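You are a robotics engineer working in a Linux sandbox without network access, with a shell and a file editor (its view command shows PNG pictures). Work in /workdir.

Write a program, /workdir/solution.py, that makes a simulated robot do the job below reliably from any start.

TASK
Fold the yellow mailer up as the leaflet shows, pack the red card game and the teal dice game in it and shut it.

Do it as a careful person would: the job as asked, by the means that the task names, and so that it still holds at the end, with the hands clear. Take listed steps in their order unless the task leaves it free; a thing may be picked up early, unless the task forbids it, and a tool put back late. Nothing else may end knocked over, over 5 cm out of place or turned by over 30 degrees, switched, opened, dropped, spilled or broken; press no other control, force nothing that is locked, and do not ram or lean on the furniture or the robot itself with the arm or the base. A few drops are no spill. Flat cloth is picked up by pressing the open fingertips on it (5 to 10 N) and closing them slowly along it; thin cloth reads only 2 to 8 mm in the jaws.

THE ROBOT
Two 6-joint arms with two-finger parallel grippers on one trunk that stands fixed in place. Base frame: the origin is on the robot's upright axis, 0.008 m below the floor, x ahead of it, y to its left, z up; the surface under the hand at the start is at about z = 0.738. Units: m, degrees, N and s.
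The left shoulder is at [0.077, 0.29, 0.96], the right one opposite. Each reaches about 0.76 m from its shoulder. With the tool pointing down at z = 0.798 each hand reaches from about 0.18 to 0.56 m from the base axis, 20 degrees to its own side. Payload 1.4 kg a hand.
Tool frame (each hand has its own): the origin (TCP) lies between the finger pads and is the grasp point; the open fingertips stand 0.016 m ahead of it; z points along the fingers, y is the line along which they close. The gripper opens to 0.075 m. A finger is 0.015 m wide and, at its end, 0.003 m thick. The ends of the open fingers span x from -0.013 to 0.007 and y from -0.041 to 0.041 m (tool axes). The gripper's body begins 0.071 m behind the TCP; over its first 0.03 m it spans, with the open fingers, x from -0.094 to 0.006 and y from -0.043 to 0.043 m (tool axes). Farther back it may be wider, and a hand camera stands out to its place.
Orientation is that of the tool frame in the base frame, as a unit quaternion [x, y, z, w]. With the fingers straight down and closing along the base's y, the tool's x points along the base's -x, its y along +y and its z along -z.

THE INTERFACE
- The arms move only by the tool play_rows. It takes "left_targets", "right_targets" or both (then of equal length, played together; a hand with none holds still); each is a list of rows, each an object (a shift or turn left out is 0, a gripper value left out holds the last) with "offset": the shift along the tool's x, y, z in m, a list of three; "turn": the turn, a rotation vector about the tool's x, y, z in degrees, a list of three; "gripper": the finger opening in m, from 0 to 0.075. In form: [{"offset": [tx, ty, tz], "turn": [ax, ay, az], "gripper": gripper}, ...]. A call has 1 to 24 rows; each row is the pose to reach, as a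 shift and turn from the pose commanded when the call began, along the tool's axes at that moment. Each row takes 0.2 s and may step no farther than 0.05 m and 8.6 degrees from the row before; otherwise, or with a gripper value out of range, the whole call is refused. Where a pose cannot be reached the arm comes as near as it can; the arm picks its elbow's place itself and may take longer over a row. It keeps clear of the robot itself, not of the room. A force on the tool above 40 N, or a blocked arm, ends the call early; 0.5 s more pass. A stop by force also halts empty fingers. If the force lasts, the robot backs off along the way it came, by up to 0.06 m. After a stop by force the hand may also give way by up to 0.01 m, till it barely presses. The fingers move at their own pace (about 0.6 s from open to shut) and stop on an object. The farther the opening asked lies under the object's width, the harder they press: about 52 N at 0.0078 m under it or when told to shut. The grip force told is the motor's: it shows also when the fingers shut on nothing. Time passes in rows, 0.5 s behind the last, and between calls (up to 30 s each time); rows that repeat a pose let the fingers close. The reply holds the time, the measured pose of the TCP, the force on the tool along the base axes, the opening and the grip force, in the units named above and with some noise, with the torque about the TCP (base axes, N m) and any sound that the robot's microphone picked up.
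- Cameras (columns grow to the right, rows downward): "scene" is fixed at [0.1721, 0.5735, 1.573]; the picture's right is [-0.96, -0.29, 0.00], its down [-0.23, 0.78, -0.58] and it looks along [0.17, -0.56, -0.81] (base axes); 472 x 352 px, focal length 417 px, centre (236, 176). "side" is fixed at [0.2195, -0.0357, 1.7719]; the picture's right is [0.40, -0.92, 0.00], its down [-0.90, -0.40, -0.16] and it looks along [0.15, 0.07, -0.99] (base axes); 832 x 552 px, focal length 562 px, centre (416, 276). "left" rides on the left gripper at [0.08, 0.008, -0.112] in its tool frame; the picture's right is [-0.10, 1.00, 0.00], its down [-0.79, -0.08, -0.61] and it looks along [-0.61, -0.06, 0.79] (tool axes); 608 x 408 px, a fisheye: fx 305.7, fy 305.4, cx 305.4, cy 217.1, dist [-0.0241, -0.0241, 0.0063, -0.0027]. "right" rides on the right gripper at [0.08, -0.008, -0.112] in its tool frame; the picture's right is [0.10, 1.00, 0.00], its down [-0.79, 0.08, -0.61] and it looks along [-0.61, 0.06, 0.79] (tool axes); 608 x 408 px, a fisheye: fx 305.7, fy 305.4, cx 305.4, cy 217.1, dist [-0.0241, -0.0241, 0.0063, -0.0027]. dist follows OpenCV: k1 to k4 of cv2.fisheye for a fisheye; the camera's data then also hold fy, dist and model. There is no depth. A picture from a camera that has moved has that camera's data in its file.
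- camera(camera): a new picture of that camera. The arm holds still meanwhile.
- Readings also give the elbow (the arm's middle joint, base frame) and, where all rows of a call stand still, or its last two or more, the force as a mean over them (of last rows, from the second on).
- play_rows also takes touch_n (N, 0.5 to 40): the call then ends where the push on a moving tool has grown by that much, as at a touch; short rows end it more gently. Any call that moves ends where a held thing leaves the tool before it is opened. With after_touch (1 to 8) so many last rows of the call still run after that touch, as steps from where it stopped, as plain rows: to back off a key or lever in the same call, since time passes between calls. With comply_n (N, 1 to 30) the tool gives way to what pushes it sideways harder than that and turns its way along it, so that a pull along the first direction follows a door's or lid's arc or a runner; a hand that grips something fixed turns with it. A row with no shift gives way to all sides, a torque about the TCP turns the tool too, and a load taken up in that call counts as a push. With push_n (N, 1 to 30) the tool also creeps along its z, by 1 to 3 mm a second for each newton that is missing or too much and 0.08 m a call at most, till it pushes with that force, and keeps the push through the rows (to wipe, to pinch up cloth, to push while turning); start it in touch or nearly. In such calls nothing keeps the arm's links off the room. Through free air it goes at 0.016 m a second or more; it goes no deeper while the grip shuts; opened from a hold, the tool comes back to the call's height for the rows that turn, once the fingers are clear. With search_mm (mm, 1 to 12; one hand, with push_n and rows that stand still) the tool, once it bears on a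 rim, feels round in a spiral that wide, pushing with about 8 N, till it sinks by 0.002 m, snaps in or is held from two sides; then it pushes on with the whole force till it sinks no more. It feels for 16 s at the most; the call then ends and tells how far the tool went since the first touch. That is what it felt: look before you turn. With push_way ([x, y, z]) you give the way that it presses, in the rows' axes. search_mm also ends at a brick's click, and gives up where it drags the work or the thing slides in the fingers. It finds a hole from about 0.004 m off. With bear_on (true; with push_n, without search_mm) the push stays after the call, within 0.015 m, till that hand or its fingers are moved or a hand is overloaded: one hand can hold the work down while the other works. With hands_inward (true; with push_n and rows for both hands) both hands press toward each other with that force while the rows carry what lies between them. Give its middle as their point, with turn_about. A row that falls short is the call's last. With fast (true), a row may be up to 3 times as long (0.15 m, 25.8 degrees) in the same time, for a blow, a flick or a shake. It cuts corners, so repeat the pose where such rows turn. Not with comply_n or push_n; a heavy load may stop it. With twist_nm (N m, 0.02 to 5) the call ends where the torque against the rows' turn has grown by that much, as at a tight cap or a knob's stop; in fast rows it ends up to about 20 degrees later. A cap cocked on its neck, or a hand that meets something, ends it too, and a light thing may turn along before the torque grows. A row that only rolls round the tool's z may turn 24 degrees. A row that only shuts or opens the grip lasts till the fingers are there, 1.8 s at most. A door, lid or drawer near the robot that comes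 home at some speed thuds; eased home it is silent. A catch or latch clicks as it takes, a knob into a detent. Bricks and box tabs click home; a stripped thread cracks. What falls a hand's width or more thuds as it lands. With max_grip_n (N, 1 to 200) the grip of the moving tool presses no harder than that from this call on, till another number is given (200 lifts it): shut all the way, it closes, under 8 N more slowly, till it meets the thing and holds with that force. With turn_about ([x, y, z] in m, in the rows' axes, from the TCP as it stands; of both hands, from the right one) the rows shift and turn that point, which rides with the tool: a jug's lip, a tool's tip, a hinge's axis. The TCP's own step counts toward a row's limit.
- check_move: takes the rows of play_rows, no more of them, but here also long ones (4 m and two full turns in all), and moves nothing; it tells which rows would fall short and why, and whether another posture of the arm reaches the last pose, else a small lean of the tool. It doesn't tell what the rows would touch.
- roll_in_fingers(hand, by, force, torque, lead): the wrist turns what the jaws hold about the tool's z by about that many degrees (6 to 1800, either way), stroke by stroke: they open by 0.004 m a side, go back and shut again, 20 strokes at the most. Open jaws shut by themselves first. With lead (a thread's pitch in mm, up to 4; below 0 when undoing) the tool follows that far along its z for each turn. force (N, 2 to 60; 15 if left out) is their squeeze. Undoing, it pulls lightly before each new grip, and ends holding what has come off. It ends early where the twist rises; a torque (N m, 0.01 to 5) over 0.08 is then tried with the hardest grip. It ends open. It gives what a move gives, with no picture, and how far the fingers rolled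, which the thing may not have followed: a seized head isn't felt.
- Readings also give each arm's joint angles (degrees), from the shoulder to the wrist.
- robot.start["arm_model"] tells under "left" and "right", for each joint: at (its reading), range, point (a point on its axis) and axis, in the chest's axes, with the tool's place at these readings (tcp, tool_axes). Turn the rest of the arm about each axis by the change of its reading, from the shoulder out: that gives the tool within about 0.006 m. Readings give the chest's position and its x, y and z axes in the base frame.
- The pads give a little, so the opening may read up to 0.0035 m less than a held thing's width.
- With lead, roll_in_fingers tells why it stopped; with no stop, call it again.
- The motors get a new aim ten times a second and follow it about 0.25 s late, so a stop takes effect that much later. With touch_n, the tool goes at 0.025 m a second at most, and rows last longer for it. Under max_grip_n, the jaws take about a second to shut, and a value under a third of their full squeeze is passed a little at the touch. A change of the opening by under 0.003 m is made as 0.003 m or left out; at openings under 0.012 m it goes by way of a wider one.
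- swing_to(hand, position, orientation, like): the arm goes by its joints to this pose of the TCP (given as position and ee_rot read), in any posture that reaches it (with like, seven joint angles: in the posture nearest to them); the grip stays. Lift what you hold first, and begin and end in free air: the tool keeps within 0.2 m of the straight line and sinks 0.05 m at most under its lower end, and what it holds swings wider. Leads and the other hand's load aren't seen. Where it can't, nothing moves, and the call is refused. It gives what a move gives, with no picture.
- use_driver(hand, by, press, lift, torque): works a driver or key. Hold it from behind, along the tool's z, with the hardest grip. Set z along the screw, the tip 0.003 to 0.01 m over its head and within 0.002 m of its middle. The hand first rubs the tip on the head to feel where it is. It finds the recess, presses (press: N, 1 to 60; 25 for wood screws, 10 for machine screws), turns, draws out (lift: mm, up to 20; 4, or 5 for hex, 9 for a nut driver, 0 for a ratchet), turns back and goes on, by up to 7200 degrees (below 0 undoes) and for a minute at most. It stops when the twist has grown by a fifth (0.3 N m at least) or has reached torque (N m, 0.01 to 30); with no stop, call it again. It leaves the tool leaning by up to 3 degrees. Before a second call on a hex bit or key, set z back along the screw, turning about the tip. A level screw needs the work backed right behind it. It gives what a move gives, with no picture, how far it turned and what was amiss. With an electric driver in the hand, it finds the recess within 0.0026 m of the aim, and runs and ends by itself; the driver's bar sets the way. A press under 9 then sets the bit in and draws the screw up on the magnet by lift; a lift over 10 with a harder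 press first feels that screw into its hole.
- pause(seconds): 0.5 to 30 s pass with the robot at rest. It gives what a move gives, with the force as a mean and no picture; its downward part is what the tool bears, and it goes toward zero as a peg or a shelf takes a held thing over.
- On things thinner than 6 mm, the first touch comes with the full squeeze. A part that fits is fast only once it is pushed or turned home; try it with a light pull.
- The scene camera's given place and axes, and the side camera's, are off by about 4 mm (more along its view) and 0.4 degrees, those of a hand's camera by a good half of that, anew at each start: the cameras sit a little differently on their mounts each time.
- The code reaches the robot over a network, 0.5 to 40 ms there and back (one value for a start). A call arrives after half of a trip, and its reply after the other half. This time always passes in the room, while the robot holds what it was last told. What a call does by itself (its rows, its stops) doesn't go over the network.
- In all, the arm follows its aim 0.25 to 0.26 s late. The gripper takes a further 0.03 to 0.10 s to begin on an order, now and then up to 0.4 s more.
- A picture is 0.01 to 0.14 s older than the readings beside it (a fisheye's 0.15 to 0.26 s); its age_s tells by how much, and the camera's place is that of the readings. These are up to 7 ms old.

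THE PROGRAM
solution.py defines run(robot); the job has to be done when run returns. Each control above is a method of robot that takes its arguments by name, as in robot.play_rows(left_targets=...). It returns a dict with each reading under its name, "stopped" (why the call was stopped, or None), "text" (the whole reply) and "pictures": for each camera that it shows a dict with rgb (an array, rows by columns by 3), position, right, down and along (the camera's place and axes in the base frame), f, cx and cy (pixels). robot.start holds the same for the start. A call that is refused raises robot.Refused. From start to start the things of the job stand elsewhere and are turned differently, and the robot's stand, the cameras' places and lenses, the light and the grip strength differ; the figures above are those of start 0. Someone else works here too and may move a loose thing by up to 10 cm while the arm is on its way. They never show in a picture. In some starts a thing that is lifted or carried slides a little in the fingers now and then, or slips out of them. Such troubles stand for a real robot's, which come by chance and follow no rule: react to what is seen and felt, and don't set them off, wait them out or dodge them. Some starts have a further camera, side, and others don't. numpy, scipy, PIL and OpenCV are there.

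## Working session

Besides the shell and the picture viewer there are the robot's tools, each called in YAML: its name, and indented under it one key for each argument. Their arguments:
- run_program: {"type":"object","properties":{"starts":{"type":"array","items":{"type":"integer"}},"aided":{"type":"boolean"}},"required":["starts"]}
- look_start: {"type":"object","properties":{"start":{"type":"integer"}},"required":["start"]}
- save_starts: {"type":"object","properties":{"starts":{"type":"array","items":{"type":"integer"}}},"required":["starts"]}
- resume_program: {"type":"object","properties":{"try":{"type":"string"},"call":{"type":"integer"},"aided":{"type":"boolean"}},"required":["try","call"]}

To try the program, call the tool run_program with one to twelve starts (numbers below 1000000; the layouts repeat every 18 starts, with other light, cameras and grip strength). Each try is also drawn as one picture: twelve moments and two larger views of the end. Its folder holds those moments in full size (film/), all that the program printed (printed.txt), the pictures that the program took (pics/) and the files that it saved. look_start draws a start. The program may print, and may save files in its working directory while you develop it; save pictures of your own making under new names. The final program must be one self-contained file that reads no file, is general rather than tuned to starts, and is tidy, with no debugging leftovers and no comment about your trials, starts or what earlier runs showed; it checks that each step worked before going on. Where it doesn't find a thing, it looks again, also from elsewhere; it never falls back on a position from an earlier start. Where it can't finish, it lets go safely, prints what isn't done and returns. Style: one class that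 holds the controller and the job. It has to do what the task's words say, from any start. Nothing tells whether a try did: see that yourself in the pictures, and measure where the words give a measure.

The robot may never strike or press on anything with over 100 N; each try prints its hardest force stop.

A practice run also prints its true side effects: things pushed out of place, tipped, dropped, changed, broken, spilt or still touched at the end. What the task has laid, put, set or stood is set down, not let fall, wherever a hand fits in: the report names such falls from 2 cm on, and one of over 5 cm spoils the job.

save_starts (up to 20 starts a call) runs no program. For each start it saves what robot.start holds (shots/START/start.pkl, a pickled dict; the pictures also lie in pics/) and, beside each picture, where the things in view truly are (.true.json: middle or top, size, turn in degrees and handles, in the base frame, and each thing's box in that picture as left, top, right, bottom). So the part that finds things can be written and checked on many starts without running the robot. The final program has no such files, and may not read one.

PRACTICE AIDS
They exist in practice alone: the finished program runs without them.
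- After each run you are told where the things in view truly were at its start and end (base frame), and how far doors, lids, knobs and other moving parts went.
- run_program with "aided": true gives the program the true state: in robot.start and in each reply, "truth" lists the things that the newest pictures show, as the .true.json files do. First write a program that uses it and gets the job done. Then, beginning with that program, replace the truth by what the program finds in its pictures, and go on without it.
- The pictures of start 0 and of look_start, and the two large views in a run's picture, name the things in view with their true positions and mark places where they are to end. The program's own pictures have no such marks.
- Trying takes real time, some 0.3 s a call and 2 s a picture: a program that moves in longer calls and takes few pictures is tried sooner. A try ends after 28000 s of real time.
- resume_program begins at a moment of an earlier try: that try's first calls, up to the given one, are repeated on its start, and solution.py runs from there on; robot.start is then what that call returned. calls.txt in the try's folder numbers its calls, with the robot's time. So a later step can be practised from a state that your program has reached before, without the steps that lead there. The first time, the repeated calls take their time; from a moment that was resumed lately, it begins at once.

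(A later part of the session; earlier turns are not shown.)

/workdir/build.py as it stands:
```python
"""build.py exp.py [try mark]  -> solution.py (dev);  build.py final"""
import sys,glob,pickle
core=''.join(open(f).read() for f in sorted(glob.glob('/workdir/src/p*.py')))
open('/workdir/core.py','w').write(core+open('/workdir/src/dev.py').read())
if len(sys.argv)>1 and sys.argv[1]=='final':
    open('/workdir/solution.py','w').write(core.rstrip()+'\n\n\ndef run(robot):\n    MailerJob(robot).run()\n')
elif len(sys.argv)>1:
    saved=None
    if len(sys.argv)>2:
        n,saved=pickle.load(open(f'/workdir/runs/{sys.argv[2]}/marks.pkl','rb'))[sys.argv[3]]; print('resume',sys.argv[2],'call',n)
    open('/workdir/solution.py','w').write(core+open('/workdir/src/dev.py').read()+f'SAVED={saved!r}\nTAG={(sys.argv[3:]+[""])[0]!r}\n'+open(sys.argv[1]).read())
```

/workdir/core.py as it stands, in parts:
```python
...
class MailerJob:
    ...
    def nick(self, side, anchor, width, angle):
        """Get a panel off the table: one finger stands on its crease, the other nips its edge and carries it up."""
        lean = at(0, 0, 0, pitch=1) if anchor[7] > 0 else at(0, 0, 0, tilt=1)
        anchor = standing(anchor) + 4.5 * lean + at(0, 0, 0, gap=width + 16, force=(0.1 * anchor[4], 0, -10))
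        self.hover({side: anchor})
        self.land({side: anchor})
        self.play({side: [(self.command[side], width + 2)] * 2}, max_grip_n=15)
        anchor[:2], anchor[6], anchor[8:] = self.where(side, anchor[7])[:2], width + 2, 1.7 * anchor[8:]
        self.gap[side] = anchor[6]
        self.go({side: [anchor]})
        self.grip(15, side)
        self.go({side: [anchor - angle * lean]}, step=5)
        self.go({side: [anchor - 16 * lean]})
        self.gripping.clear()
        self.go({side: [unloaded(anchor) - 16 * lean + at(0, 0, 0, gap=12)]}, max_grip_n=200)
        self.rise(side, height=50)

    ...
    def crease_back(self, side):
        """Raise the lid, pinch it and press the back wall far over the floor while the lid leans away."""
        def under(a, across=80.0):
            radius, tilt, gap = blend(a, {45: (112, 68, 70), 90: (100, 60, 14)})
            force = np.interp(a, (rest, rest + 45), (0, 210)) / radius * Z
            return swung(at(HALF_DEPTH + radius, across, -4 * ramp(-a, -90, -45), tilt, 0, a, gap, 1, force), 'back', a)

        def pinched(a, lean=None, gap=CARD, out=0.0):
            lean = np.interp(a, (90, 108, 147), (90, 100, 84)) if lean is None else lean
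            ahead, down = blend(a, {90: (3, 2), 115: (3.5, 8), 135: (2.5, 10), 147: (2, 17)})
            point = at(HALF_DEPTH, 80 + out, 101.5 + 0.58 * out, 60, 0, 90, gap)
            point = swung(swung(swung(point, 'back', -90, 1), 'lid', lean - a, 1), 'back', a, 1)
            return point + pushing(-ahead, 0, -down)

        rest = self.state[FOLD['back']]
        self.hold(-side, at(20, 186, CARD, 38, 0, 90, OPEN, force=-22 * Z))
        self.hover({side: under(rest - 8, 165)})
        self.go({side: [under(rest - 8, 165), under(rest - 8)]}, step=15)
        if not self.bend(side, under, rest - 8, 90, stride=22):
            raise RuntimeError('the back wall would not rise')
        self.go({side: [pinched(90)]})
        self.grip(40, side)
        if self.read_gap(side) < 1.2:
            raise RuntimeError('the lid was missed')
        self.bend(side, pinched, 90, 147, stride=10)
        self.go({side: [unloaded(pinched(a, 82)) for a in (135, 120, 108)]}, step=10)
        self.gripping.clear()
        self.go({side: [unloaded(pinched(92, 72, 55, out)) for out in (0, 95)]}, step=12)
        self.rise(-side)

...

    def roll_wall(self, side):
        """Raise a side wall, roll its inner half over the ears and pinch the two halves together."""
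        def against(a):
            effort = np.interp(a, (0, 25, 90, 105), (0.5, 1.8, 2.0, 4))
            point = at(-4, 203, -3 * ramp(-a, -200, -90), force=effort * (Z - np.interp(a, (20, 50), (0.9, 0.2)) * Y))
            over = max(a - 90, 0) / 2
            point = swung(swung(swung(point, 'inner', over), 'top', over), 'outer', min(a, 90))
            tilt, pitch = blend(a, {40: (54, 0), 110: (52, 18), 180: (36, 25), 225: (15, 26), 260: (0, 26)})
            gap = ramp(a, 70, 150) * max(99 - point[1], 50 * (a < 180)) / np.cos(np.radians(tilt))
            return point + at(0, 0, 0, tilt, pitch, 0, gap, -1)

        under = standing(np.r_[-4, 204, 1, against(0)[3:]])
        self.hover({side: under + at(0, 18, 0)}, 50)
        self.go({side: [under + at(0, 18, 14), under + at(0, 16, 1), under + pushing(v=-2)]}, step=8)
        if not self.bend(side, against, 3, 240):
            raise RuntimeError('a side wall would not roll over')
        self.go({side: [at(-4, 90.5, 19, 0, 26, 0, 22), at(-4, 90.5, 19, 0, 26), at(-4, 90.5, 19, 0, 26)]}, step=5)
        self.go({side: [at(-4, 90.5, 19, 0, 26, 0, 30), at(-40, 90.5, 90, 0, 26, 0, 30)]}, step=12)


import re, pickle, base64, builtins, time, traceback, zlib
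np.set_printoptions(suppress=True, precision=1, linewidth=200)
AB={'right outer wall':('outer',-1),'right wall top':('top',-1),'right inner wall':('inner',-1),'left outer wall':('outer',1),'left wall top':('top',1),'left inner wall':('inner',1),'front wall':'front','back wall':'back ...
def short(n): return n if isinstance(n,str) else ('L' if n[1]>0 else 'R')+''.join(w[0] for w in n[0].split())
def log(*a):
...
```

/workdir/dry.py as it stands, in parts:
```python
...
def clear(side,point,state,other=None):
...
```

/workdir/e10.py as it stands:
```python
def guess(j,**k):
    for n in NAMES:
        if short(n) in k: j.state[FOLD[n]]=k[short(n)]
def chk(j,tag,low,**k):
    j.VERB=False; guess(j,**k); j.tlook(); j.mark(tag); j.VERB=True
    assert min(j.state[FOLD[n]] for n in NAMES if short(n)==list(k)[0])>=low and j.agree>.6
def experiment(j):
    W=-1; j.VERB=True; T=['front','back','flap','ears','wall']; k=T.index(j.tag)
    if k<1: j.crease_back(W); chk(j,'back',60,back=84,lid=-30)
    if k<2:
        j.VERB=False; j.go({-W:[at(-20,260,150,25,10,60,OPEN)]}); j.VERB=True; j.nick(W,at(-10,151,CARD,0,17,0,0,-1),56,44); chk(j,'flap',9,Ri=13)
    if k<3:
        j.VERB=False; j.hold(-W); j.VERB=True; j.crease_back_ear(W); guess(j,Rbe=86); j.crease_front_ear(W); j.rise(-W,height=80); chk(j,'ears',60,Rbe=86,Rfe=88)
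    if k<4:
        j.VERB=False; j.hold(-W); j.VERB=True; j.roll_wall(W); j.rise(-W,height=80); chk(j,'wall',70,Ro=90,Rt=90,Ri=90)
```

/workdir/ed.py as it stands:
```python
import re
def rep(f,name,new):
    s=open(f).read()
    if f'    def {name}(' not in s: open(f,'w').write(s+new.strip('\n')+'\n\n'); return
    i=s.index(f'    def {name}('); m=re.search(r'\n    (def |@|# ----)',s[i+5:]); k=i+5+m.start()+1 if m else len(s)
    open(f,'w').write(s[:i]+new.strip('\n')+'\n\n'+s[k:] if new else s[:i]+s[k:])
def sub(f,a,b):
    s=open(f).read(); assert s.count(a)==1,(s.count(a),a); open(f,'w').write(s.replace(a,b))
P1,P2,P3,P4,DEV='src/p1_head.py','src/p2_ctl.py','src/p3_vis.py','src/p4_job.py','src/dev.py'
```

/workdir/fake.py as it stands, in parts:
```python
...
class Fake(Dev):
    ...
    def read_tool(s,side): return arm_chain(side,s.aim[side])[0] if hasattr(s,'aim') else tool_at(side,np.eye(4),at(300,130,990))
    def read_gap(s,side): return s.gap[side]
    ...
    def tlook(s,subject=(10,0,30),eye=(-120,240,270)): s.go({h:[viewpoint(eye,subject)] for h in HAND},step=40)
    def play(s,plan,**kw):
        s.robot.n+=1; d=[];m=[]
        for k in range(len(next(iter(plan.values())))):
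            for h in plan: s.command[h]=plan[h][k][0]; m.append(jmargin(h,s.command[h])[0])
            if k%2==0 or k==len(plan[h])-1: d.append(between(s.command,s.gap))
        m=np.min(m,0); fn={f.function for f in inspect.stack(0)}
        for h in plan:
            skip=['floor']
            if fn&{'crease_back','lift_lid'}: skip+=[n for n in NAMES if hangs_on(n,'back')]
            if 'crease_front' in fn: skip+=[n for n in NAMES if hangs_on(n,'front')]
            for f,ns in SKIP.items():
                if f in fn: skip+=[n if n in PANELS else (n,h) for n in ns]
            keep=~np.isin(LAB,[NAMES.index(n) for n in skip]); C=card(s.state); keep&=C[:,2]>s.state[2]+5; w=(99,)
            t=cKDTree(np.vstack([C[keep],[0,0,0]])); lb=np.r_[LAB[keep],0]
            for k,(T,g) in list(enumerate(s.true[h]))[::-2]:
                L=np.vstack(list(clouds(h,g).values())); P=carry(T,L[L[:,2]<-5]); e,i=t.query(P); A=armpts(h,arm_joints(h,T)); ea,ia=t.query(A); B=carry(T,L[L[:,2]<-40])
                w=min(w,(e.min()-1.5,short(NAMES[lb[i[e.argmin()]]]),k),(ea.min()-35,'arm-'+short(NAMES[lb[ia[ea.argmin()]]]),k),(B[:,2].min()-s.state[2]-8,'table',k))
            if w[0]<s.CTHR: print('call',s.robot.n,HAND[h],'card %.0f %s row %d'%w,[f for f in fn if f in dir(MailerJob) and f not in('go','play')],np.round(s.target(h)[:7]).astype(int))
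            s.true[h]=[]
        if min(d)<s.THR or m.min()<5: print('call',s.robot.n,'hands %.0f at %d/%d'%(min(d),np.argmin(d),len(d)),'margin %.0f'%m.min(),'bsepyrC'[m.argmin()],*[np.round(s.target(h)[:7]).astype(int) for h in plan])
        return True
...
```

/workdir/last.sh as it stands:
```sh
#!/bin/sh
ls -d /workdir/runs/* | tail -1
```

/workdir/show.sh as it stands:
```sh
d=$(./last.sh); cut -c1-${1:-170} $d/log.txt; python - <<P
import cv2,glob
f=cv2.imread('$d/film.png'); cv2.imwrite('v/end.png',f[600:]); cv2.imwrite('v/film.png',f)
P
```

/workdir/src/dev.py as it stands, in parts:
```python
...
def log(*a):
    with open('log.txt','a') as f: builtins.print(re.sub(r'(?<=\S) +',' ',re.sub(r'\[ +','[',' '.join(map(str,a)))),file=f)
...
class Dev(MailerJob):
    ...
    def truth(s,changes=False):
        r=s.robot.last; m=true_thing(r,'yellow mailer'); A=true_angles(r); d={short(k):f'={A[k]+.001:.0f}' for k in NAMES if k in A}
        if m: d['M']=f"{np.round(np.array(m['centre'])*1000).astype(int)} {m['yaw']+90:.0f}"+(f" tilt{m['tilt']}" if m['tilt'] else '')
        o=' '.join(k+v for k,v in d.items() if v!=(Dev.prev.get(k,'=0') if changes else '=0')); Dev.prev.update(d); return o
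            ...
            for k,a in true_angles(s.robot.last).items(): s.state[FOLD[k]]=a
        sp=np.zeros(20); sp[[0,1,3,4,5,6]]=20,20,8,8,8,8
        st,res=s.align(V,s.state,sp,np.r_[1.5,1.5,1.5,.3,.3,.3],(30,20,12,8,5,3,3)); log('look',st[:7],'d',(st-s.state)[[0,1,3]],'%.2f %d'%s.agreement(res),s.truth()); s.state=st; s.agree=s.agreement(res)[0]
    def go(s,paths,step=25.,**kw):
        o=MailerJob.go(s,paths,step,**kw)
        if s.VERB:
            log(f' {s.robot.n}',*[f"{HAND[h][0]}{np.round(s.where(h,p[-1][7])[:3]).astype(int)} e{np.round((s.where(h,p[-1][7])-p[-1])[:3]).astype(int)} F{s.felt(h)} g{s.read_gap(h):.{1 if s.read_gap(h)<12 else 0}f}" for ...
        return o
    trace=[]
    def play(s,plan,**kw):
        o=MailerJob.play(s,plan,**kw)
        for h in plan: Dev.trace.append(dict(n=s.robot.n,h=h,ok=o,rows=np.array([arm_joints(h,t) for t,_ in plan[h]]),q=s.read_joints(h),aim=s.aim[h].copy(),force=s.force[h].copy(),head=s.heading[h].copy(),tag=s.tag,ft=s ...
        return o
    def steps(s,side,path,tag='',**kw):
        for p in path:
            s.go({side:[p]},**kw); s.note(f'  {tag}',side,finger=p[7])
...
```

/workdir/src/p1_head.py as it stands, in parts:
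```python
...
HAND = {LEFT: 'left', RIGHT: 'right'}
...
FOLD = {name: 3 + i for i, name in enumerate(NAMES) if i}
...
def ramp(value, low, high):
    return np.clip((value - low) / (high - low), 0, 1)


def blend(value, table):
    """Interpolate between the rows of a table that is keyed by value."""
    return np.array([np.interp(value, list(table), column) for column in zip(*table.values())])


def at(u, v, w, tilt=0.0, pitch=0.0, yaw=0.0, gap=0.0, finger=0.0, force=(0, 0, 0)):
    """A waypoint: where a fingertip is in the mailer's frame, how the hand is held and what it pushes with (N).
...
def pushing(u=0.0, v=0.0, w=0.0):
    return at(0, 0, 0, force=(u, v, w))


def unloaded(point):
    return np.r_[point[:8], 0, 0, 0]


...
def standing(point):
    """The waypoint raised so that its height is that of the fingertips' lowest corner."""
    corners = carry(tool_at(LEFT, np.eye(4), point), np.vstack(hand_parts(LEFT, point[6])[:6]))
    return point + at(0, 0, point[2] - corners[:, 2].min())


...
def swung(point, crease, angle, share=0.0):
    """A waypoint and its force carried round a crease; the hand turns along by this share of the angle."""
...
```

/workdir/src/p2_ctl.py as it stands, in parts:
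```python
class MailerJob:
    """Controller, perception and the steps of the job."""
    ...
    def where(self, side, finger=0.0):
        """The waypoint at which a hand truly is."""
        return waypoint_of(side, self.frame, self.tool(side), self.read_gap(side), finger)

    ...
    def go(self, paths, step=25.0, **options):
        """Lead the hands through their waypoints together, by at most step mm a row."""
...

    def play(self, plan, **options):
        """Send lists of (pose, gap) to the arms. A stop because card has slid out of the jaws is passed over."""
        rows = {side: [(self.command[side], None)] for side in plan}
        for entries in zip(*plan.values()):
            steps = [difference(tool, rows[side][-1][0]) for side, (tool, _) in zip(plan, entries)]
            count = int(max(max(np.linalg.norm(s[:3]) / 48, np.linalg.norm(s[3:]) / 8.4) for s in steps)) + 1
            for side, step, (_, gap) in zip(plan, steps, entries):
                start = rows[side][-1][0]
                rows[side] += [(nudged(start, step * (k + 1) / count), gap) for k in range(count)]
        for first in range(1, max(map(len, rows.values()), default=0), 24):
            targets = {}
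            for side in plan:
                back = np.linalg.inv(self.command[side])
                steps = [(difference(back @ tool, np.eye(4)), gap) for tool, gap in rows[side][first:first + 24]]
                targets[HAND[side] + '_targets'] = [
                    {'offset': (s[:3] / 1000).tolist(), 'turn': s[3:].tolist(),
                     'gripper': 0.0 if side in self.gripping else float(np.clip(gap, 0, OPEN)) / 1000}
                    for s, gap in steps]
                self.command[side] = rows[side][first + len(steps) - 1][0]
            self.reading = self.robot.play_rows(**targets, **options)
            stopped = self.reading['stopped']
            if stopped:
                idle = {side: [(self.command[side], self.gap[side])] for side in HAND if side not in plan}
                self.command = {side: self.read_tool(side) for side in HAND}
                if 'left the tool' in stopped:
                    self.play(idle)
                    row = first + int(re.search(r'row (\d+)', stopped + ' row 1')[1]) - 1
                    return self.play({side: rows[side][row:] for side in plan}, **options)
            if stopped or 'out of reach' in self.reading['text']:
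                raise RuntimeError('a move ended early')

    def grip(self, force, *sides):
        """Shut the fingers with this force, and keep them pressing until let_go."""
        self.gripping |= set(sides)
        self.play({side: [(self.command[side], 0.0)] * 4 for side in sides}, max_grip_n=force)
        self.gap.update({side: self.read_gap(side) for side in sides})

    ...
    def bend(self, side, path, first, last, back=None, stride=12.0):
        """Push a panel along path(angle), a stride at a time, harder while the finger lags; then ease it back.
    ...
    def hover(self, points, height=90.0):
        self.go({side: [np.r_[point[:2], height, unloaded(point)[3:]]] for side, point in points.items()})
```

resume_program:
  try: "039_start3"
  call: 140
  aided: true

```text
start 3: the program ran to its end; ended at 270 s after 65 calls; force stops 0; side effects: none; picture: runs/045_start3/film.png
truly, at the start (base frame, m): yellow mailer middle [0.369, -0.066, 0.733], turned -104.0 degrees; red card game middle [0.392, 0.307, 0.743], turned 127.0 degrees; yellow mailer inside top [0.372, -0.067, 0.735], turned -104.0 degrees; teal dice game middle [0.482, -0.372, 0.744], turned -94.0 degrees; yellow mailer left front ear middle [0.307, 0.071, 0.733], turned to -0.0 degrees (shut 90.0, open 0.0); yellow mailer right outer wall middle [0.339, -0.186, 0.733], turned to 0.0 degrees (shut 90.0, open 0.0); yellow mailer right wall top middle [0.332, -0.218, 0.733], turned to 0.0 degrees (shut 90.0, open 0.0); yellow mailer left outer wall middle [0.398, 0.053, 0.733], turned to 0.0 degrees (shut 90.0, open 0.0); yellow mailer right back ear middle [0.43, -0.203, 0.733], turned to 0.0 degrees (shut 90.0, open 0.0); yellow mailer left wall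 top middle [0.405, 0.085, 0.733], turned to 0.0 degrees (shut 90.0, open 0.0); yellow mailer right inner wall middle [0.324, -0.249, 0.733], turned to 0.0 degrees (shut 90.0, open 0.0); yellow mailer left inner wall middle [0.413, 0.117, 0.733], turned to 0.0 degrees (shut 90.0, open 0.0); yellow mailer right front ear middle [0.251, -0.159, 0.733], turned to -0.0 degrees (shut 90.0, open 0.0); yellow mailer front wall middle [0.278, -0.044, 0.733], turned to 0.0 degrees (shut 90.0, open 0.0); yellow mailer back wall middle [0.46, -0.088, 0.733], turned to -0.0 degrees (shut 90.0, open 0.0); yellow mailer left back ear middle [0.486, 0.027, 0.733], turned to 0.0 degrees (shut 90.0, open 0.0)
truly, at the end (base frame, m): yellow mailer middle [0.374, -0.028, 0.733], turned -100.0 degrees; red card game middle [0.392, 0.307, 0.743], turned 127.0 degrees; yellow mailer inside top [0.378, -0.029, 0.735], turned -100.0 degrees; teal dice game middle [0.482, -0.372, 0.744], turned -94.0 degrees; yellow mailer left front ear middle [0.322, 0.1, 0.761], turned to -18.7 degrees (shut 90.0, open 0.0); yellow mailer right front ear middle [0.281, -0.131, 0.761], turned to -18.4 degrees (shut 90.0, open 0.0); yellow mailer left outer wall middle [0.396, 0.093, 0.733], turned to 0.0 degrees (shut 90.0, open 0.0); yellow mailer left wall top middle [0.401, 0.125, 0.733], turned to -0.0 degrees (shut 90.0, open 0.0); yellow mailer front wall middle [0.31, -0.017, 0.763], turned to 88.0 degrees (shut 90.0, open 0.0); yellow mailer left inner wall middle [0.407, 0.157, 0.733], turned to 0.0 degrees (shut 90.0, open 0.0); yellow mailer right outer wall middle [0.353, -0.149, 0.733], turned to 0.1 degrees (shut 90.0, open 0.0); yellow mailer right wall top middle [0.347, -0.182, 0.733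], turned to -0.8 degrees (shut 90.0, open 0.0); yellow mailer left back ear middle [0.47, 0.075, 0.759], turned to -1.0 degrees (shut 90.0, open 0.0); yellow mailer right inner wall middle [0.342, -0.213, 0.733], turned to 0.7 degrees (shut 90.0, open 0.0); yellow mailer left lid wing middle [0.529, 0.05, 0.827], turned to 0.1 degrees (shut 90.0, open 0.0); yellow mailer right back ear middle [0.429, -0.158, 0.759], turned to -1.0 degrees (shut 90.0, open 0.0)
truly, parts that move: yellow mailer left front ear turns from 90 (shut) to 0 (open) degrees: -0 at the start, -18.7 to -0 on the way, -18.7 at the end; yellow mailer right outer wall turns from 90 (shut) to 0 (open) degrees: 0 at the start, 0 to 0.7 on the way, 0.1 at the end; yellow mailer right wall top turns from 90 (shut) to 0 (open) degrees: 0 at the start, -0.8 to 0 on the way, -0.8 at the end; yellow mailer left outer wall turns from 90 (shut) to 0 (open) degrees: 0 at the start, -2.1 to 0.8 on the way, 0 at the end; yellow mailer right back ear turns from 90 (shut) to 0 (open) degrees: 0 at the start, -9 to 0 on the way, -1 at the end; yellow mailer left wall top turns from 90 (shut) to 0 (open) degrees: 0 at the start, -0.2 to 0.4 on the way, -0 at the end; yellow mailer right inner wall turns from 90 (shut) to 0 (open) degrees: 0 at the start, 0 to 0.7 on the way, 0.7 at the end; yellow mailer left inner wall turns from 90 (shut) to 0 (open) degrees: 0 at the start, 0 to 1.1 on the way, 0 at the end
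```

```bash
cd /workdir && ./show.sh 150 | tail -n +13
```

```text
  STOP 154 row 1 (right hand): the held thing left the tool; the comma [2.2, 0.1, 0.5] [5.0, -1.7, -1.5]
  STOP 155 row 1 (right hand): the held thing left the tool; the comma [-0.2, 0.6, 0.1] [0.9, 0.6, -0.7]
  STOP 156 row 1 (right hand): the held thing left the tool; the comma [0.4, 0.3, 0.0] [0.0, 0.7, -0.3]
  STOP 157 row 1 (right hand): the held thing left the tool; the comma [-0.4, 0.4, -0.3] [1.1, 0.5, -0.4]
  STOP 162 row 1 (right hand): the held thing left the tool; the comma [0.2, 1.0, 1.2] [1.3, 0.2, -0.1]
  STOP 164 row 1 (right hand): the held thing left the tool; the comma [2.4, 0.0, 1.3] [-0.3, 0.6, -0.3]
  STOP 166 row 1 (right hand): the held thing left the tool; the comma [0.3, 0.6, 1.3] [0.1, -0.2, 0.7]
  STOP 168 row 1 (right hand): the held thing left the tool; the comma [-0.9, 1.8, 2.3] [-0.3, 0.4, 0.1]
  STOP 170 row 1 (right hand): the held thing left the tool; the comma [-0.1, 0.8, 1.2] [-0.3, -0.1, 0.7]
 172 r[51 82 95] e[-13 2 -7] F[-1.2 -0.7 -1.5] g3.2 back=80 lid=6 Rw=0 M[370 -24 733] -12
 174 r[43 82 96] e[-11 2 -5] F[-1.4 -1.4 -4.1] g2.2 back=85 Lo=-1 Lt=0 Li=1 Rw=-0 M[370 -24 734] -12
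 175 r[32 82 97] e[-1 2 2] F[-2.1 -1.4 -8.1] g2.2 back=92 lid=4 Lo=-2 Ro=1 M[370 -24 734] -12 tilt1
 176 r[36 82 97] e[10 2 8] F[-2.2 -2.9 -11.2] g2.2 back=90 Rw=0 M[370 -24 734] -12
 177 r[34 82 95] e[8 2 7] F[-3. -2.8 -12. ] g2.2 lid=3
 178 r[32 81 95] e[6 1 7] F[-3.5 -2.6 -13. ] g2.2 back=93 lid=1 Lo=-1 Li=0
 179 r[26 81 95] e[1 1 7] F[-3.9 -2.8 -15. ] g2.2 back=99 lid=-6 Lo=0 Rw=-0 M[370 -24 733] -12
 180 r[24 81 93] e[2 1 9] F[-3.8 -3.6 -17.4] g2.2 back=103 lid=-13 Rw=-1
 181 r[14 81 87] e[-8 1 5] F[-3.8 -3.4 -19.2] g2.2 back=115 lid=-29 Rfe=-18
 182 r[-4 81 70] e[-23 1 -4] F[-3.6 0.2 -20.8] g2.2 back=142 lid=-63 Lbe=-9 Ro=0 Rbe=-9 Rw=-2
 183 r[45 79 96] e[-7 -1 -2] F[1. 0.4 -0.3] g2.2 back=98 lid=-18 Lbe=-1 Rbe=-1 Rw=1 M[376 -24 734] -10
 184 r[90 175 152] e[-1 0 0] F[0.1 0.2 -0.1] g55 back=67 lid=-25 Rw=8 M[375 -24 733] -10
 185 l[21 188 36] e[1 2 -10] F[-0.8 0.4 3.6] g75 
look [375.2 -25.6 732.4 -10.7 87.1 65.4 -23.5] d [-19.9 4.1 0.5] 0.91 404 front=88 Lfe=-19 Lbe=-1 Rfe=-18 Rw=8 M[375 -24 733] -10
== MARK back call 188 t 241.5 front=88 Lfe=-19 Lbe=-1 Rfe=-18 Rw=8 M[375 -24 733] -10
 190 r[-13 152 87] e[-3 1 -3] F[0.3 0. 0.7] g72 
 191 r[-13 152 38] e[-3 1 -2] F[0.2 0.1 0.8] g72 
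 192 r[-13 153 10] e[-3 2 -2] F[0.4 -0.1 0.3] g72 
 195 r[-7 151 8] e[3 0 4] F[2.2 -1.3 -13.3] g72 
 197 r[-6 164 6] e[0 0 1] F[2.9 -0.8 -17.3] g58 back=66 M[374 -25 733] -10
 199 r[-6 173 8] e[0 9 3] F[2.8 -0. -14.6] g20 Rt=-0 Ri=1 M[373 -29 733] -10
 200 r[-4 176 6] e[3 13 2] F[2.7 2.2 -12.7] g0.0 back=65 Rt=-1 M[373 -32 733] -10
 201 r[-7 169 7] e[-1 5 2] F[0.7 -1.4 -2.4] g70 M[374 -28 733] -10
 202 r[-7 200 62] e[0 2 0] F[0.1 -0.3 -0.1] g70 
look [375. -29.9 732.4 -10.4 89.8 64.2 -24.9] d [-0.3 -4.3 0.3] 0.90 377 front=88 Lfe=-19 Lbe=-1 Rt=-1 Ri=1 Rfe=-18 Rbe=-1 M[374 -28 733] -10
== MARK flap call 205 t 270.0 front=88 Lfe=-19 Lbe=-1 Rt=-1 Ri=1 Rfe=-18 Rbe=-1 M[374 -28 733] -10
EXC AssertionError() ['experiment:961', 'chk:956']
END t 270.0 calls 205 front=88 Lfe=-19 Lbe=-1 Rt=-1 Ri=1 Rfe=-18 Rbe=-1 M[374 -28 733] -10
```

```bash
cd /workdir && python - <<'E'
from ed import *
sub(P2,"""                idle = {side: [(self.command[side], self.gap[side])] for side in HAND if side not in plan}
                self.command = {side: self.read_tool(side) for side in HAND}
                if 'left the tool' in stopped:
                    self.play(idle)
                    row = first + int(re.search(r'row (\\d+)', stopped + ' row 1')[1]) - 1
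                    return self.play({side: rows[side][row:] for side in plan}, **options)
""","""                row = first + int(re.search(r'row (\\d+)', stopped + ' row 1')[1]) - 1
                left = {side: [(self.command[side], self.gap[side])] * (total - row) for side in HAND}
                left.update({side: rows[side][row:] for side in plan})
                self.command = {side: self.read_tool(side) for side in HAND}
                if 'left the tool' in stopped and tries:
                    return self.play(left, tries - 1, **options)
""")
sub(P2,"        for first in range(1, max(map(len, rows.values()), default=0), 24):","        total = max(map(len, rows.values()))\n        for first in range(1, total, 24):")
sub(P2,"def play(self, plan, **options)","def play(self, plan, tries=8, **options)")
sub(DEV,"def play(s,plan,**kw):\n        o=MailerJob.play(s,plan,**kw)","def play(s,plan,*a,**kw):\n        o=MailerJob.play(s,plan,*a,**kw)")
sub(DEV,"    trace=[]\n","    trace=[]\n    def grip(s,f,*h):\n        MailerJob.grip(s,f,*h)\n        if s.VERB: log(' grip',[round(s.read_gap(k),1) for k in h],s.truth(True))\n")
sub(P4,"90: (100, 60, 14)}","82: (100, 60, 34)}")
sub(P4,"under, rest - 8, 90,","under, rest - 8, 82,")
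sub(P4,"self.go({side: [pinched(90)]})","self.go({side: [pinched(90, gap=34)]})")
sub(P4,"147: (2, 17)}","151: (2, 19)}")
sub(P4,"(90, 108, 147), (90, 100, 84))","(90, 108, 151), (90, 100, 90))")
sub(P4,"pinched, 90, 147,","pinched, 90, 151,")
sub(P4,"pinched(a, 82)","pinched(a, 86)")
sub(P4,"+ 4.5 * lean + at(0, 0, 0, gap=width + 16, force=(0.1 * anchor[4], 0, -10))","+ 3.2 * lean + at(0, 0, 0, gap=width + 16, force=(0.17 * anchor[4], 0, -18))")
sub(P4,"anchor[:2], anchor[6], anchor[8:] = self.where(side, anchor[7])[:2], width + 2, 1.7 * anchor[8:]","anchor[:2], anchor[6] = self.where(side, anchor[7])[:2], width + 2")
E
python build.py && python fake.py e10.py 039_start3 front | head -4; python build.py e10.py 039_start3 front
```

```text
mark back
mark flap
call 213 right card 7 front row 3 ['stroke', 'bend', 'crease_front_ear'] [-53  56  22  47   4  90  35]
call 214 right card 7 front row 3 ['stroke', 'bend', 'crease_front_ear'] [-60  48  22  47   3  90  22]
resume 039_start3 call 140
```

resume_program:
  try: "039_start3"
  call: 140
  aided: true

```text
start 3: the program ran to its end; ended at 362 s after 117 calls; force stops 0; side effects: mailer is still touched; mailer right side is still touched; mailer right inner is still touched; picture: runs/046_start3/film.png
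truly, at the start (base frame, m): yellow mailer middle [0.369, -0.066, 0.733], turned -104.0 degrees; red card game middle [0.392, 0.307, 0.743], turned 127.0 degrees; yellow mailer inside top [0.372, -0.067, 0.735], turned -104.0 degrees; teal dice game middle [0.482, -0.372, 0.744], turned -94.0 degrees; yellow mailer left front ear middle [0.307, 0.071, 0.733], turned to -0.0 degrees (shut 90.0, open 0.0); yellow mailer right outer wall middle [0.339, -0.186, 0.733], turned to 0.0 degrees (shut 90.0, open 0.0); yellow mailer right wall top middle [0.332, -0.218, 0.733], turned to 0.0 degrees (shut 90.0, open 0.0); yellow mailer left outer wall middle [0.398, 0.053, 0.733], turned to 0.0 degrees (shut 90.0, open 0.0); yellow mailer right back ear middle [0.43, -0.203, 0.733], turned to 0.0 degrees (shut 90.0, open 0.0); yellow mailer left wall top middle [0.405, 0.085, 0.733], turned to 0.0 degrees (shut 90.0, open 0.0); yellow mailer right inner wall middle [0.324, -0.249, 0.733], turned to 0.0 degrees (shut 90.0, open 0.0); yellow mailer left inner wall middle [0.413, 0.117, 0.733], turned to 0.0 degrees (shut 90.0, open 0.0); yellow mailer right front ear middle [0.251, -0.159, 0.733], turned to -0.0 degrees (shut 90.0, open 0.0); yellow mailer front wall middle [0.278, -0.044, 0.733], turned to 0.0 degrees (shut 90.0, open 0.0); yellow mailer back wall middle [0.46, -0.088, 0.733], turned to -0.0 degrees (shut 90.0, open 0.0); yellow mailer left back ear middle [0.486, 0.027, 0.733], turned to 0.0 degrees (shut 90.0, open 0.0)
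truly, at the end (base frame, m): yellow mailer middle [0.389, -0.033, 0.733], turned -102.0 degrees; red card game middle [0.392, 0.307, 0.743], turned 127.0 degrees; yellow mailer inside top [0.393, -0.034, 0.735], turned -102.0 degrees; teal dice game middle [0.482, -0.372, 0.744], turned -94.0 degrees; yellow mailer right wall top middle [0.373, -0.11, 0.794], turned to 8.8 degrees (shut 90.0, open 0.0); yellow mailer right inner wall middle [0.379, -0.081, 0.796], turned to 71.2 degrees (shut 90.0, open 0.0); yellow mailer right outer wall middle [0.371, -0.118, 0.762], turned to 103.1 degrees (shut 90.0, open 0.0); yellow mailer right front ear middle [0.317, -0.084, 0.764], turned to 154.3 degrees (shut 90.0, open 0.0); yellow mailer back wall middle [0.467, -0.049, 0.759], turned to 58.8 degrees (shut 90.0, open 0.0); yellow mailer right back ear middle [0.431, -0.117, 0.77], turned to 123.8 degrees (shut 90.0, open 0.0); yellow mailer left outer wall middle [0.414, 0.087, 0.733], turned to 0.0 degrees (shut 90.0, open 0.0); yellow mailer left back ear middle [0.49, 0.067, 0.757], turned to -1.1 degrees (shut 90.0, open 0.0); yellow mailer front wall middle [0.318, -0.018, 0.761], turned to 72.7 degrees (shut 90.0, open 0.0); yellow mailer left wall top middle [0.42, 0.12, 0.733], turned to -0.2 degrees (shut 90.0, open 0.0); yellow mailer left front ear middle [0.334, 0.098, 0.758], turned to -16.0 degrees (shut 90.0, open 0.0); yellow mailer lid middle [0.528, -0.062, 0.825], turned to -17.6 degrees (shut 90.0, open 0.0)
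truly, parts that move: yellow mailer left front ear turns from 90 (shut) to 0 (open) degrees: -0 at the start, -18.7 to -0 on the way, -16 at the end; yellow mailer right outer wall turns from 90 (shut) to 0 (open) degrees: 0 at the start, -0.1 to 103.2 on the way, 103.1 at the end; yellow mailer right wall top turns from 90 (shut) to 0 (open) degrees: 0 at the start, -0.5 to 14.9 on the way, 8.8 at the end; yellow mailer left outer wall turns from 90 (shut) to 0 (open) degrees: 0 at the start, -1 to 0.3 on the way, 0 at the end; yellow mailer right back ear turns from 90 (shut) to 0 (open) degrees: 0 at the start, -4.4 to 150.8 on the way, 123.8 at the end; yellow mailer left wall top turns from 90 (shut) to 0 (open) degrees: 0 at the start, -0.2 to 0.7 on the way, -0.2 at the end; yellow mailer right inner wall turns from 90 (shut) to 0 (open) degrees: 0 at the start, 0 to 71.2 on the way, 71.2 at the end; yellow mailer left inner wall turns from 90 (shut) to 0 (open) degrees: 0 at the start, 0 to 0.8 on the way, 0.2 at the end
```

```bash
cd /workdir && ./show.sh 150 | tail -n +12
```

```text
 153 r[47 85 88] e[-17 5 -14] F[-1.5 -0.1 -0.1] g34 back=90
 grip [2.2] back=95 lid=-5 Rw=-0 M[393 -29 734] -12
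 155 r[50 86 87] e[-4 6 -14] F[-4.3 1.2 0.2] g2.2 back=98 lid=-4 M[392 -29 734] -12
 156 r[36 86 85] e[-2 6 -13] F[-4.5 1.5 -2.3] g2.2 back=106 lid=-6 Rw=-1 M[390 -28 733] -13
 157 r[34 87 84] e[11 7 -4] F[-4.4 0.3 -5.8] g2.2 back=108 lid=-9 Rw=-0
 158 r[33 87 83] e[12 7 -2] F[-4.6 -0.2 -7. ] g2.2 back=110 lid=-12 Lo=-0
 159 r[25 86 80] e[6 6 -4] F[-4.2 -0.4 -8.1] g2.2 back=118 lid=-21 Lo=-1 Lt=0 Li=1 Rw=-1 M[390 -28 734] -13
 160 r[10 86 66] e[-5 6 -11] F[-3.9 1.5 -11.8] g2.2 back=139 lid=-47 Lo=0 Lt=-0 Li=0 Lbe=-4 Rbe=-4 Rw=-2 M[390 -28 733] -13
 161 r[48 88 89] e[0 8 -10] F[-0.3 -1.6 1.7] g2.2 back=99 lid=-14 Lo=-1 Lt=1 Li=1 Lbe=-1 Rbe=-1 Rw=-0 M[390 -28 736] -13 tilt1
 162 r[92 175 152] e[1 0 0] F[0.1 0.1 -0.3] g55 lid=-16 Lo=0 Lt=-0 Li=0 Rw=9 M[390 -28 733] -13
 163 l[21 186 46] e[1 0 -1] F[-0. 0.6 -0. ] g75 
look [388.6 -29.1 732.4 -12.8 90.5 62.5 -15.9] d [-6.5 0.6 -1.6] 0.90 378 front=89 Lt=-0 Lfe=-19 Rfe=-19 Rbe=-1 Rw=9 M[390 -28 733] -13
== MARK back call 166 t 218.7 front=89 Lt=-0 Lfe=-19 Rfe=-19 Rbe=-1 Rw=9 M[390 -28 733] -13
 168 r[-10 151 89] e[0 0 -1] F[0. -0.2 0.3] g72 back=63
 169 r[-10 152 38] e[0 1 -2] F[-0.1 0.1 1. ] g72 
 170 r[-11 152 11] e[-1 1 -1] F[-0.1 -0. 0.5] g72 
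 171 r[-10 152 6] e[0 1 1] F[3.3 -0.6 -19.6] g71 
 173 r[-9 159 6] e[0 1 1] F[3.2 -0.8 -20.1] g62 back=62 M[388 -33 733] -12
 grip [61.2] 
 175 r[-11 160 8] e[-2 1 3] F[2.9 0.5 -18.8] g57 Ro=-0 Rt=3 Ri=44
 176 r[-10 165 7] e[0 6 2] F[2.8 -0.4 -19.2] g55 Rt=-0 Ri=17
 177 r[-10 165 6] e[0 6 2] F[0.4 -1.6 -1.9] g70 Ro=0
 178 r[-9 194 61] e[1 1 -1] F[-0.2 -0.4 0.6] g70 M[389 -32 733] -12
look [389.4 -34.2 732.4 -12.7 90.4 61.3 -15.5] d [0.8 -5.1 0.1] 0.91 386 front=89 Lt=-0 Lfe=-19 Lbe=-1 Rt=-0 Ri=17 Rfe=-19 Rw=9 M[389 -32 733] -12
== MARK flap call 181 t 252.0 front=89 Lt=-0 Lfe=-19 Lbe=-1 Rt=-0 Ri=17 Rfe=-19 Rw=9 M[389 -32 733] -12
 186 r[83 178 91] e[-1 0 1] F[-0.2 -0.1 0.1] g0.0 lid=-17
 187 r[81 134 11] e[-2 1 -3] F[0.4 -0.1 0.2] g0.0 Rbe=3
 188 r[68 137 12] e[0 0 -3] F[-0.6 0.5 0.9] g0.0 back=63 Rbe=14
 189 r[47 133 13] e[-5 -1 -3] F[-0.6 0.4 1.2] g0.0 back=67 Rbe=33
 190 r[32 124 16] e[-3 -1 -2] F[-0.4 0.4 1. ] g0.0 back=65 Rbe=47
 191 r[22 110 17] e[-2 0 -2] F[0.2 -0.3 0.9] g0.0 back=63 Rbe=62
 192 r[19 95 17] e[0 1 -2] F[-0.2 0.2 1.3] g0.0 back=59 Rbe=76
 193 r[18 85 16] e[-1 1 -3] F[0.1 -0.2 0.5] g0.0 back=58 Rbe=85
 194 r[38 128 17] e[0 0 -1] F[0.3 -0.5 0.1] g0.0 back=48 Rbe=41 M[389 -33 733] -12
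 195 r[39 178 65] e[1 1 -3] F[0.6 -0.3 0.2] g0.0 
 196 r[48 178 89] e[0 0 -1] F[-0.7 0.7 1.3] g0.0 
 197 r[51 145 14] e[3 12 -2] F[0.2 -2.9 -1.3] g0.0 back=51 Rbe=35 M[389 -32 733] -12
 198 r[32 136 12] e[-2 11 -6] F[0.2 -2.4 -0.3] g0.0 back=67 Rbe=48
 199 r[18 113 15] e[-10 -4 -4] F[-0.1 -0. 1.2] g0.0 back=69 Rbe=73
 200 r[19 91 21] e[0 -4 1] F[-0.3 0.1 1.3] g0.0 back=63 Rbe=94
 201 r[25 72 21] e[4 -2 1] F[-1.2 0.8 2.3] g0.0 back=58 Rbe=115
 202 r[32 59 16] e[1 1 -3] F[-0.6 0.9 2.4] g0.0 back=56 Rbe=131
 203 r[42 52 13] e[-2 3 -5] F[0. 0.7 2. ] g0.0 back=50 Rbe=144
 204 r[47 49 11] e[-4 3 -6] F[0.5 0.7 1.6] g0.0 back=45 Rbe=150
 205 r[50 49 13] e[-1 3 -4] F[0.2 0.8 2. ] g0.0 back=38 Rbe=151
 206 r[23 113 16] e[-1 1 -3] F[-1.2 1.4 2.4] g0.0 back=44 Rbe=81
 207 r[24 162 67] e[0 0 -2] F[-1.1 1.2 2.2] g0.0 
 208 r[-93 167 91] e[0 0 1] F[0.2 -0.4 -0.7] g0.0 
 209 r[-94 122 13] e[0 0 -1] F[-1.3 1.8 3.8] g0.0 
 210 r[-83 131 14] e[-1 1 -2] F[-0.8 1.7 3.7] g0.0 Rfe=-16
 211 r[-59 131 19] e[7 -4 3] F[-1.2 2.5 5.2] g10.8 Rfe=15
 212 r[-45 130 17] e[-2 -1 -1] F[-0.1 1. 2.2] g34 front=94 Rfe=32
 213 r[-37 125 16] e[-5 3 -5] F[0.1 0.4 2.7] g47 front=92 Rt=0 Rfe=47 M[389 -33 733] -12
 214 r[-23 112 23] e[4 -3 1] F[-0.9 0.8 3.1] g53 Rfe=70
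 215 r[-20 92 24] e[0 -3 0] F[-0.9 1.3 3. ] g60 front=88 Rfe=94
 216 r[-26 78 20] e[-3 2 -3] F[-0.8 0.3 2. ] g54 front=85 Rfe=113
 217 r[-35 66 19] e[-4 4 -4] F[-0.7 -0.5 1.2] g42 front=84 Rfe=132
 218 r[-46 54 18] e[-4 2 -5] F[-1.3 1.5 3. ] g29 front=83 Rfe=153
 219 r[-58 50 17] e[-3 4 -5] F[-1. 1.1 2. ] g16 front=84 Rfe=169
 220 r[-27 114 21] e[-1 0 -1] F[-0.3 1. 1.1] g53 front=82 Rfe=87
 221 r[-53 161 69] e[-1 0 -1] F[-0.4 1.2 1.6] g53 
 222 l[25 28 87] e[0 -2 -1] F[-0.7 1.2 0.8] g0.0 
look [388.3 -32.4 732.4 -12.6 81.6 42.7 -16.1] d [-1.1 1.9 0. ] 0.76 343 front=82 Lt=-0 Lfe=-19 Lbe=-1 Ri=17 Rfe=87 Rbe=81 Rw=9 M[389 -33 733] -12
== MARK ears call 225 t 321.1 front=82 Lt=-0 Lfe=-19 Lbe=-1 Ri=17 Rfe=87 Rbe=81 Rw=9 M[389 -33 733] -12
 230 r[-2 222 50] e[2 0 0] F[0.1 -0.1 -0. ] g0.0 M[390 -33 733] -12
 231 r[-7 200 6] e[-3 -4 2] F[0.4 -0.7 0.4] g0.0 Ro=1 Rt=2 Ri=20
 232 r[-8 200 17] e[-4 -3 2] F[0.5 -0.1 0.3] g0.0 Ro=5
 233 r[-8 195 32] e[-4 -5 2] F[0.2 1.1 1.2] g0.0 Ro=9 Rt=4 Ri=25
 234 r[-8 190 45] e[-4 -4 1] F[0.1 0.9 1.2] g0.0 Ro=13 Rt=6 Ri=27
 235 r[-7 187 54] e[-3 -1 -4] F[0.3 0.2 1.6] g0.0 Ro=17 Rt=7 Ri=29
 236 r[-7 182 62] e[-3 -1 -3] F[0.3 -0.2 1.6] g0.0 Ro=21 Ri=30
 237 r[-6 176 71] e[-2 -1 -2] F[0. 0.1 1.7] g0.0 Ro=26 Rt=8 Ri=31
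 238 r[-6 167 80] e[-2 -2 -1] F[0.3 -0.2 1.2] g0.0 Ro=33
 239 r[-5 157 90] e[-1 -2 0] F[0.1 -0.3 0.9] g0.0 Ro=40
 240 r[-5 145 97] e[-1 -1 0] F[0.1 -0.3 0.4] g0.0 Ro=46 Ri=32
 241 r[-5 135 102] e[-1 -1 -1] F[0.3 -0.9 0.1] g0.0 Ro=52
 242 r[-5 123 106] e[-1 -1 -1] F[0.3 -0.5 0. ] g5.8 Ro=59
 243 r[-5 111 110] e[-1 -1 1] F[0. -0.5 -0.1] g14 Ro=65
 244 r[-6 101 108] e[-2 1 -2] F[0.5 -1.4 -0.2] g18 Ro=71
 245 r[-6 87 112] e[-2 -2 1] F[0.3 -1.1 -0.8] g31 Ro=78
 246 r[-7 73 108] e[-3 -3 0] F[-0.2 0.7 -0.9] g45 Ro=82 Rt=10 Ri=36 Rfe=88 Rbe=87
 247 r[-9 64 98] e[-5 0 -3] F[0.4 -0.9 -2.3] g58 back=45 Ro=90 Ri=37 Rfe=90 Rbe=98
 248 r[-8 54 89] e[-4 0 -2] F[0.5 -0.1 -2.5] g68 back=49 Ro=91 Rt=14 Ri=49 Rfe=97 Rbe=103
 249 r[-8 47 80] e[-4 -1 1] F[1.5 -1. -4.5] g66 back=52 Ro=94 Rt=15 Ri=57 Rfe=128 Rbe=109
 250 r[-8 39 75] e[-4 -6 7] F[2.4 -1.2 -6.4] g66 front=76 back=55 Ro=100 Ri=59 Rfe=147 Rbe=116
 251 r[-8 36 71] e[-4 -9 10] F[2.8 -1.6 -8.4] g65 front=74 back=57 Ro=102 Rt=12 Ri=63 Rfe=155 Rbe=120
 252 r[-8 35 71] e[-4 -10 12] F[3.2 -2.5 -10.9] g64 Lfe=-18 Ro=103 Ri=65 Rfe=158 Rbe=121
 253 r[-8 34 70] e[-4 -11 13] F[3.3 -2.6 -12.4] g64 back=58 Rbe=122
 254 r[-8 35 69] e[-4 -10 12] F[3.2 -2.4 -13.7] g64 front=73 lid=-18 Lfe=-17 Ri=66 Rfe=157 Rbe=123 M[389 -33 733] -12
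 255 r[-7 36 68] e[-3 -9 12] F[3.3 -3. -16. ] g64 Lfe=-16 Ri=67 Rfe=156
 256 r[-8 35 68] e[-4 -10 13] F[3.5 -3. -17.4] g63 back=59 Rt=9 Ri=70 Rfe=155 Rbe=124
 257 r[-8 36 68] e[-4 -10 12] F[3.4 -3. -17.3] g63 Ri=71 Rfe=154
EXC RuntimeError('a side wall would not roll over') ['experiment:969', 'roll_wall:874']
END t 361.6 calls 257 front=73 back=59 lid=-18 Lt=-0 Lfe=-16 Lbe=-1 Ro=103 Rt=9 Ri=71 Rfe=154 Rbe=124 M[389 -33 733] -12
```

```bash
cd /workdir && python - <<'E'
from ed import *
sub(P4,"(90, 108, 151), (90, 100, 90))","(90, 108, 163), (90, 102, 96))")
sub(P4,"{90: (3, 2), 115: (3.5, 8), 135: (2.5, 10), 151: (2, 19)}","{90: (2.5, 6), 115: (3, 11), 135: (2.5, 11), 151: (2, 18), 163: (2, 20)}")
sub(P4,"return point + pushing(-ahead, 0, -down)","return point + at(0, 0, higher, force=(-ahead, 0, -down))")
sub(P4,"        rest = self.state[FOLD['back']]\n","        rest, higher = self.state[FOLD['back']], 0.0\n")
sub(P4,"self.go({side: [pinched(90, gap=34)]})","self.go({side: [unloaded(pinched(90, gap=34))]})")
sub(P4,"        self.bend(side, pinched, 90, 151,","        higher = self.where(side)[2] - pinched(90)[2]\n        self.bend(side, pinched, 90, 163,")
sub(P4,"for a in (135, 120, 108)","for a in (150, 135, 120, 108)")
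sub(P4,"unloaded(pinched(a, 86))","unloaded(pinched(a, 60 + a / 4))")
rep(P4,'roll_wall','''
    def roll_wall(self, side):
        """Raise a side wall, roll its inner half over the ears and pinch the two halves together."""
        def against(a):
            outer, top, tilt, pitch, effort, along = blend(a, {
                10: (0, 0, 54, 0, 0.5, 0.9), 55: (18, 6, 54, 0, 1.8, 0.5), 110: (55, 10, 45, 15, 2.0, 0.55),
                160: (77, 14, 25, 25, 2.8, 0.0), 190: (85, 18, 15, 26, 3.0, -0.25), 245: (88, 45, 0, 26, 3.5, -0.5)})
            point = at(-4, 204, -3, force=effort * (Z - along * Y))
            point = swung(swung(swung(point, 'inner', a - outer - top), 'top', top), 'outer', outer)
            gap = ramp(a, 120, 175) * (104 - point[1]) / np.cos(np.radians(tilt))
            return point + at(0, 0, 0, tilt, pitch, 0, gap, -1)

        under, extra = standing(np.r_[-4, 204, 1, against(0)[3:]]), np.zeros(3)
        self.hover({side: under + at(0, 18, 0)}, 50)
        self.go({side: [under + at(0, 18, 14), under + at(0, 16, 1), under + pushing(v=-0.5)]}, step=8)
        for a in (25, 45, 65, 85, 105, 125, 145, 160, 175, 190, 205, 220, 235, 245):
            self.go({side: [against(a) + pushing(*extra)]}, step=7)
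            extra = np.clip(extra + 0.1 * (against(a) - self.where(side, -1))[:3], -3, 3)
        self.grip(40, side)
        self.gripping.clear()
        self.play({side: [(self.command[side], 30.0)]})
        self.gap[side] = 30.0
        self.go({side: [at(-4, 90.5, 25, 0, 26, 0, 30), at(-40, 90.5, 90, 0, 26, 0, 30)]}, step=12)
''')
s=open('e10.py').read().replace("j.VERB=True; j.nick(W,at(-10,151","j.nick(W,at(-10,151").replace("'back',60,","'back',74,").replace("guess(j,Rbe=86); j.crease_front_ear","guess(j,Rbe=86); j.VERB=False; j.crease_front_ear").replace("    if k<4:\n","    if k<4:\n        assert j.state[5]>70\n"); open('e10.py','w').write(s)
E
python build.py && python fake.py e10.py 039_start3 front ; python build.py e10.py 039_start3 front
```

```text
mark back
mark flap
call 214 right card 7 front row 3 ['bend', 'crease_front_ear', 'stroke'] [-53  56  22  47   4  90  35]
call 215 right card 7 front row 3 ['bend', 'crease_front_ear', 'stroke'] [-60  48  22  47   3  90  22]
call 216 right card 3 front row 1 ['bend', 'crease_front_ear', 'stroke'] [-63  46  22  47   3  90  17]
mark ears
call 226 right card 4 table row 9 ['roll_wall'] [ -4 204   3  54   0   0   0]
mark wall
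resume 039_start3 call 140
```

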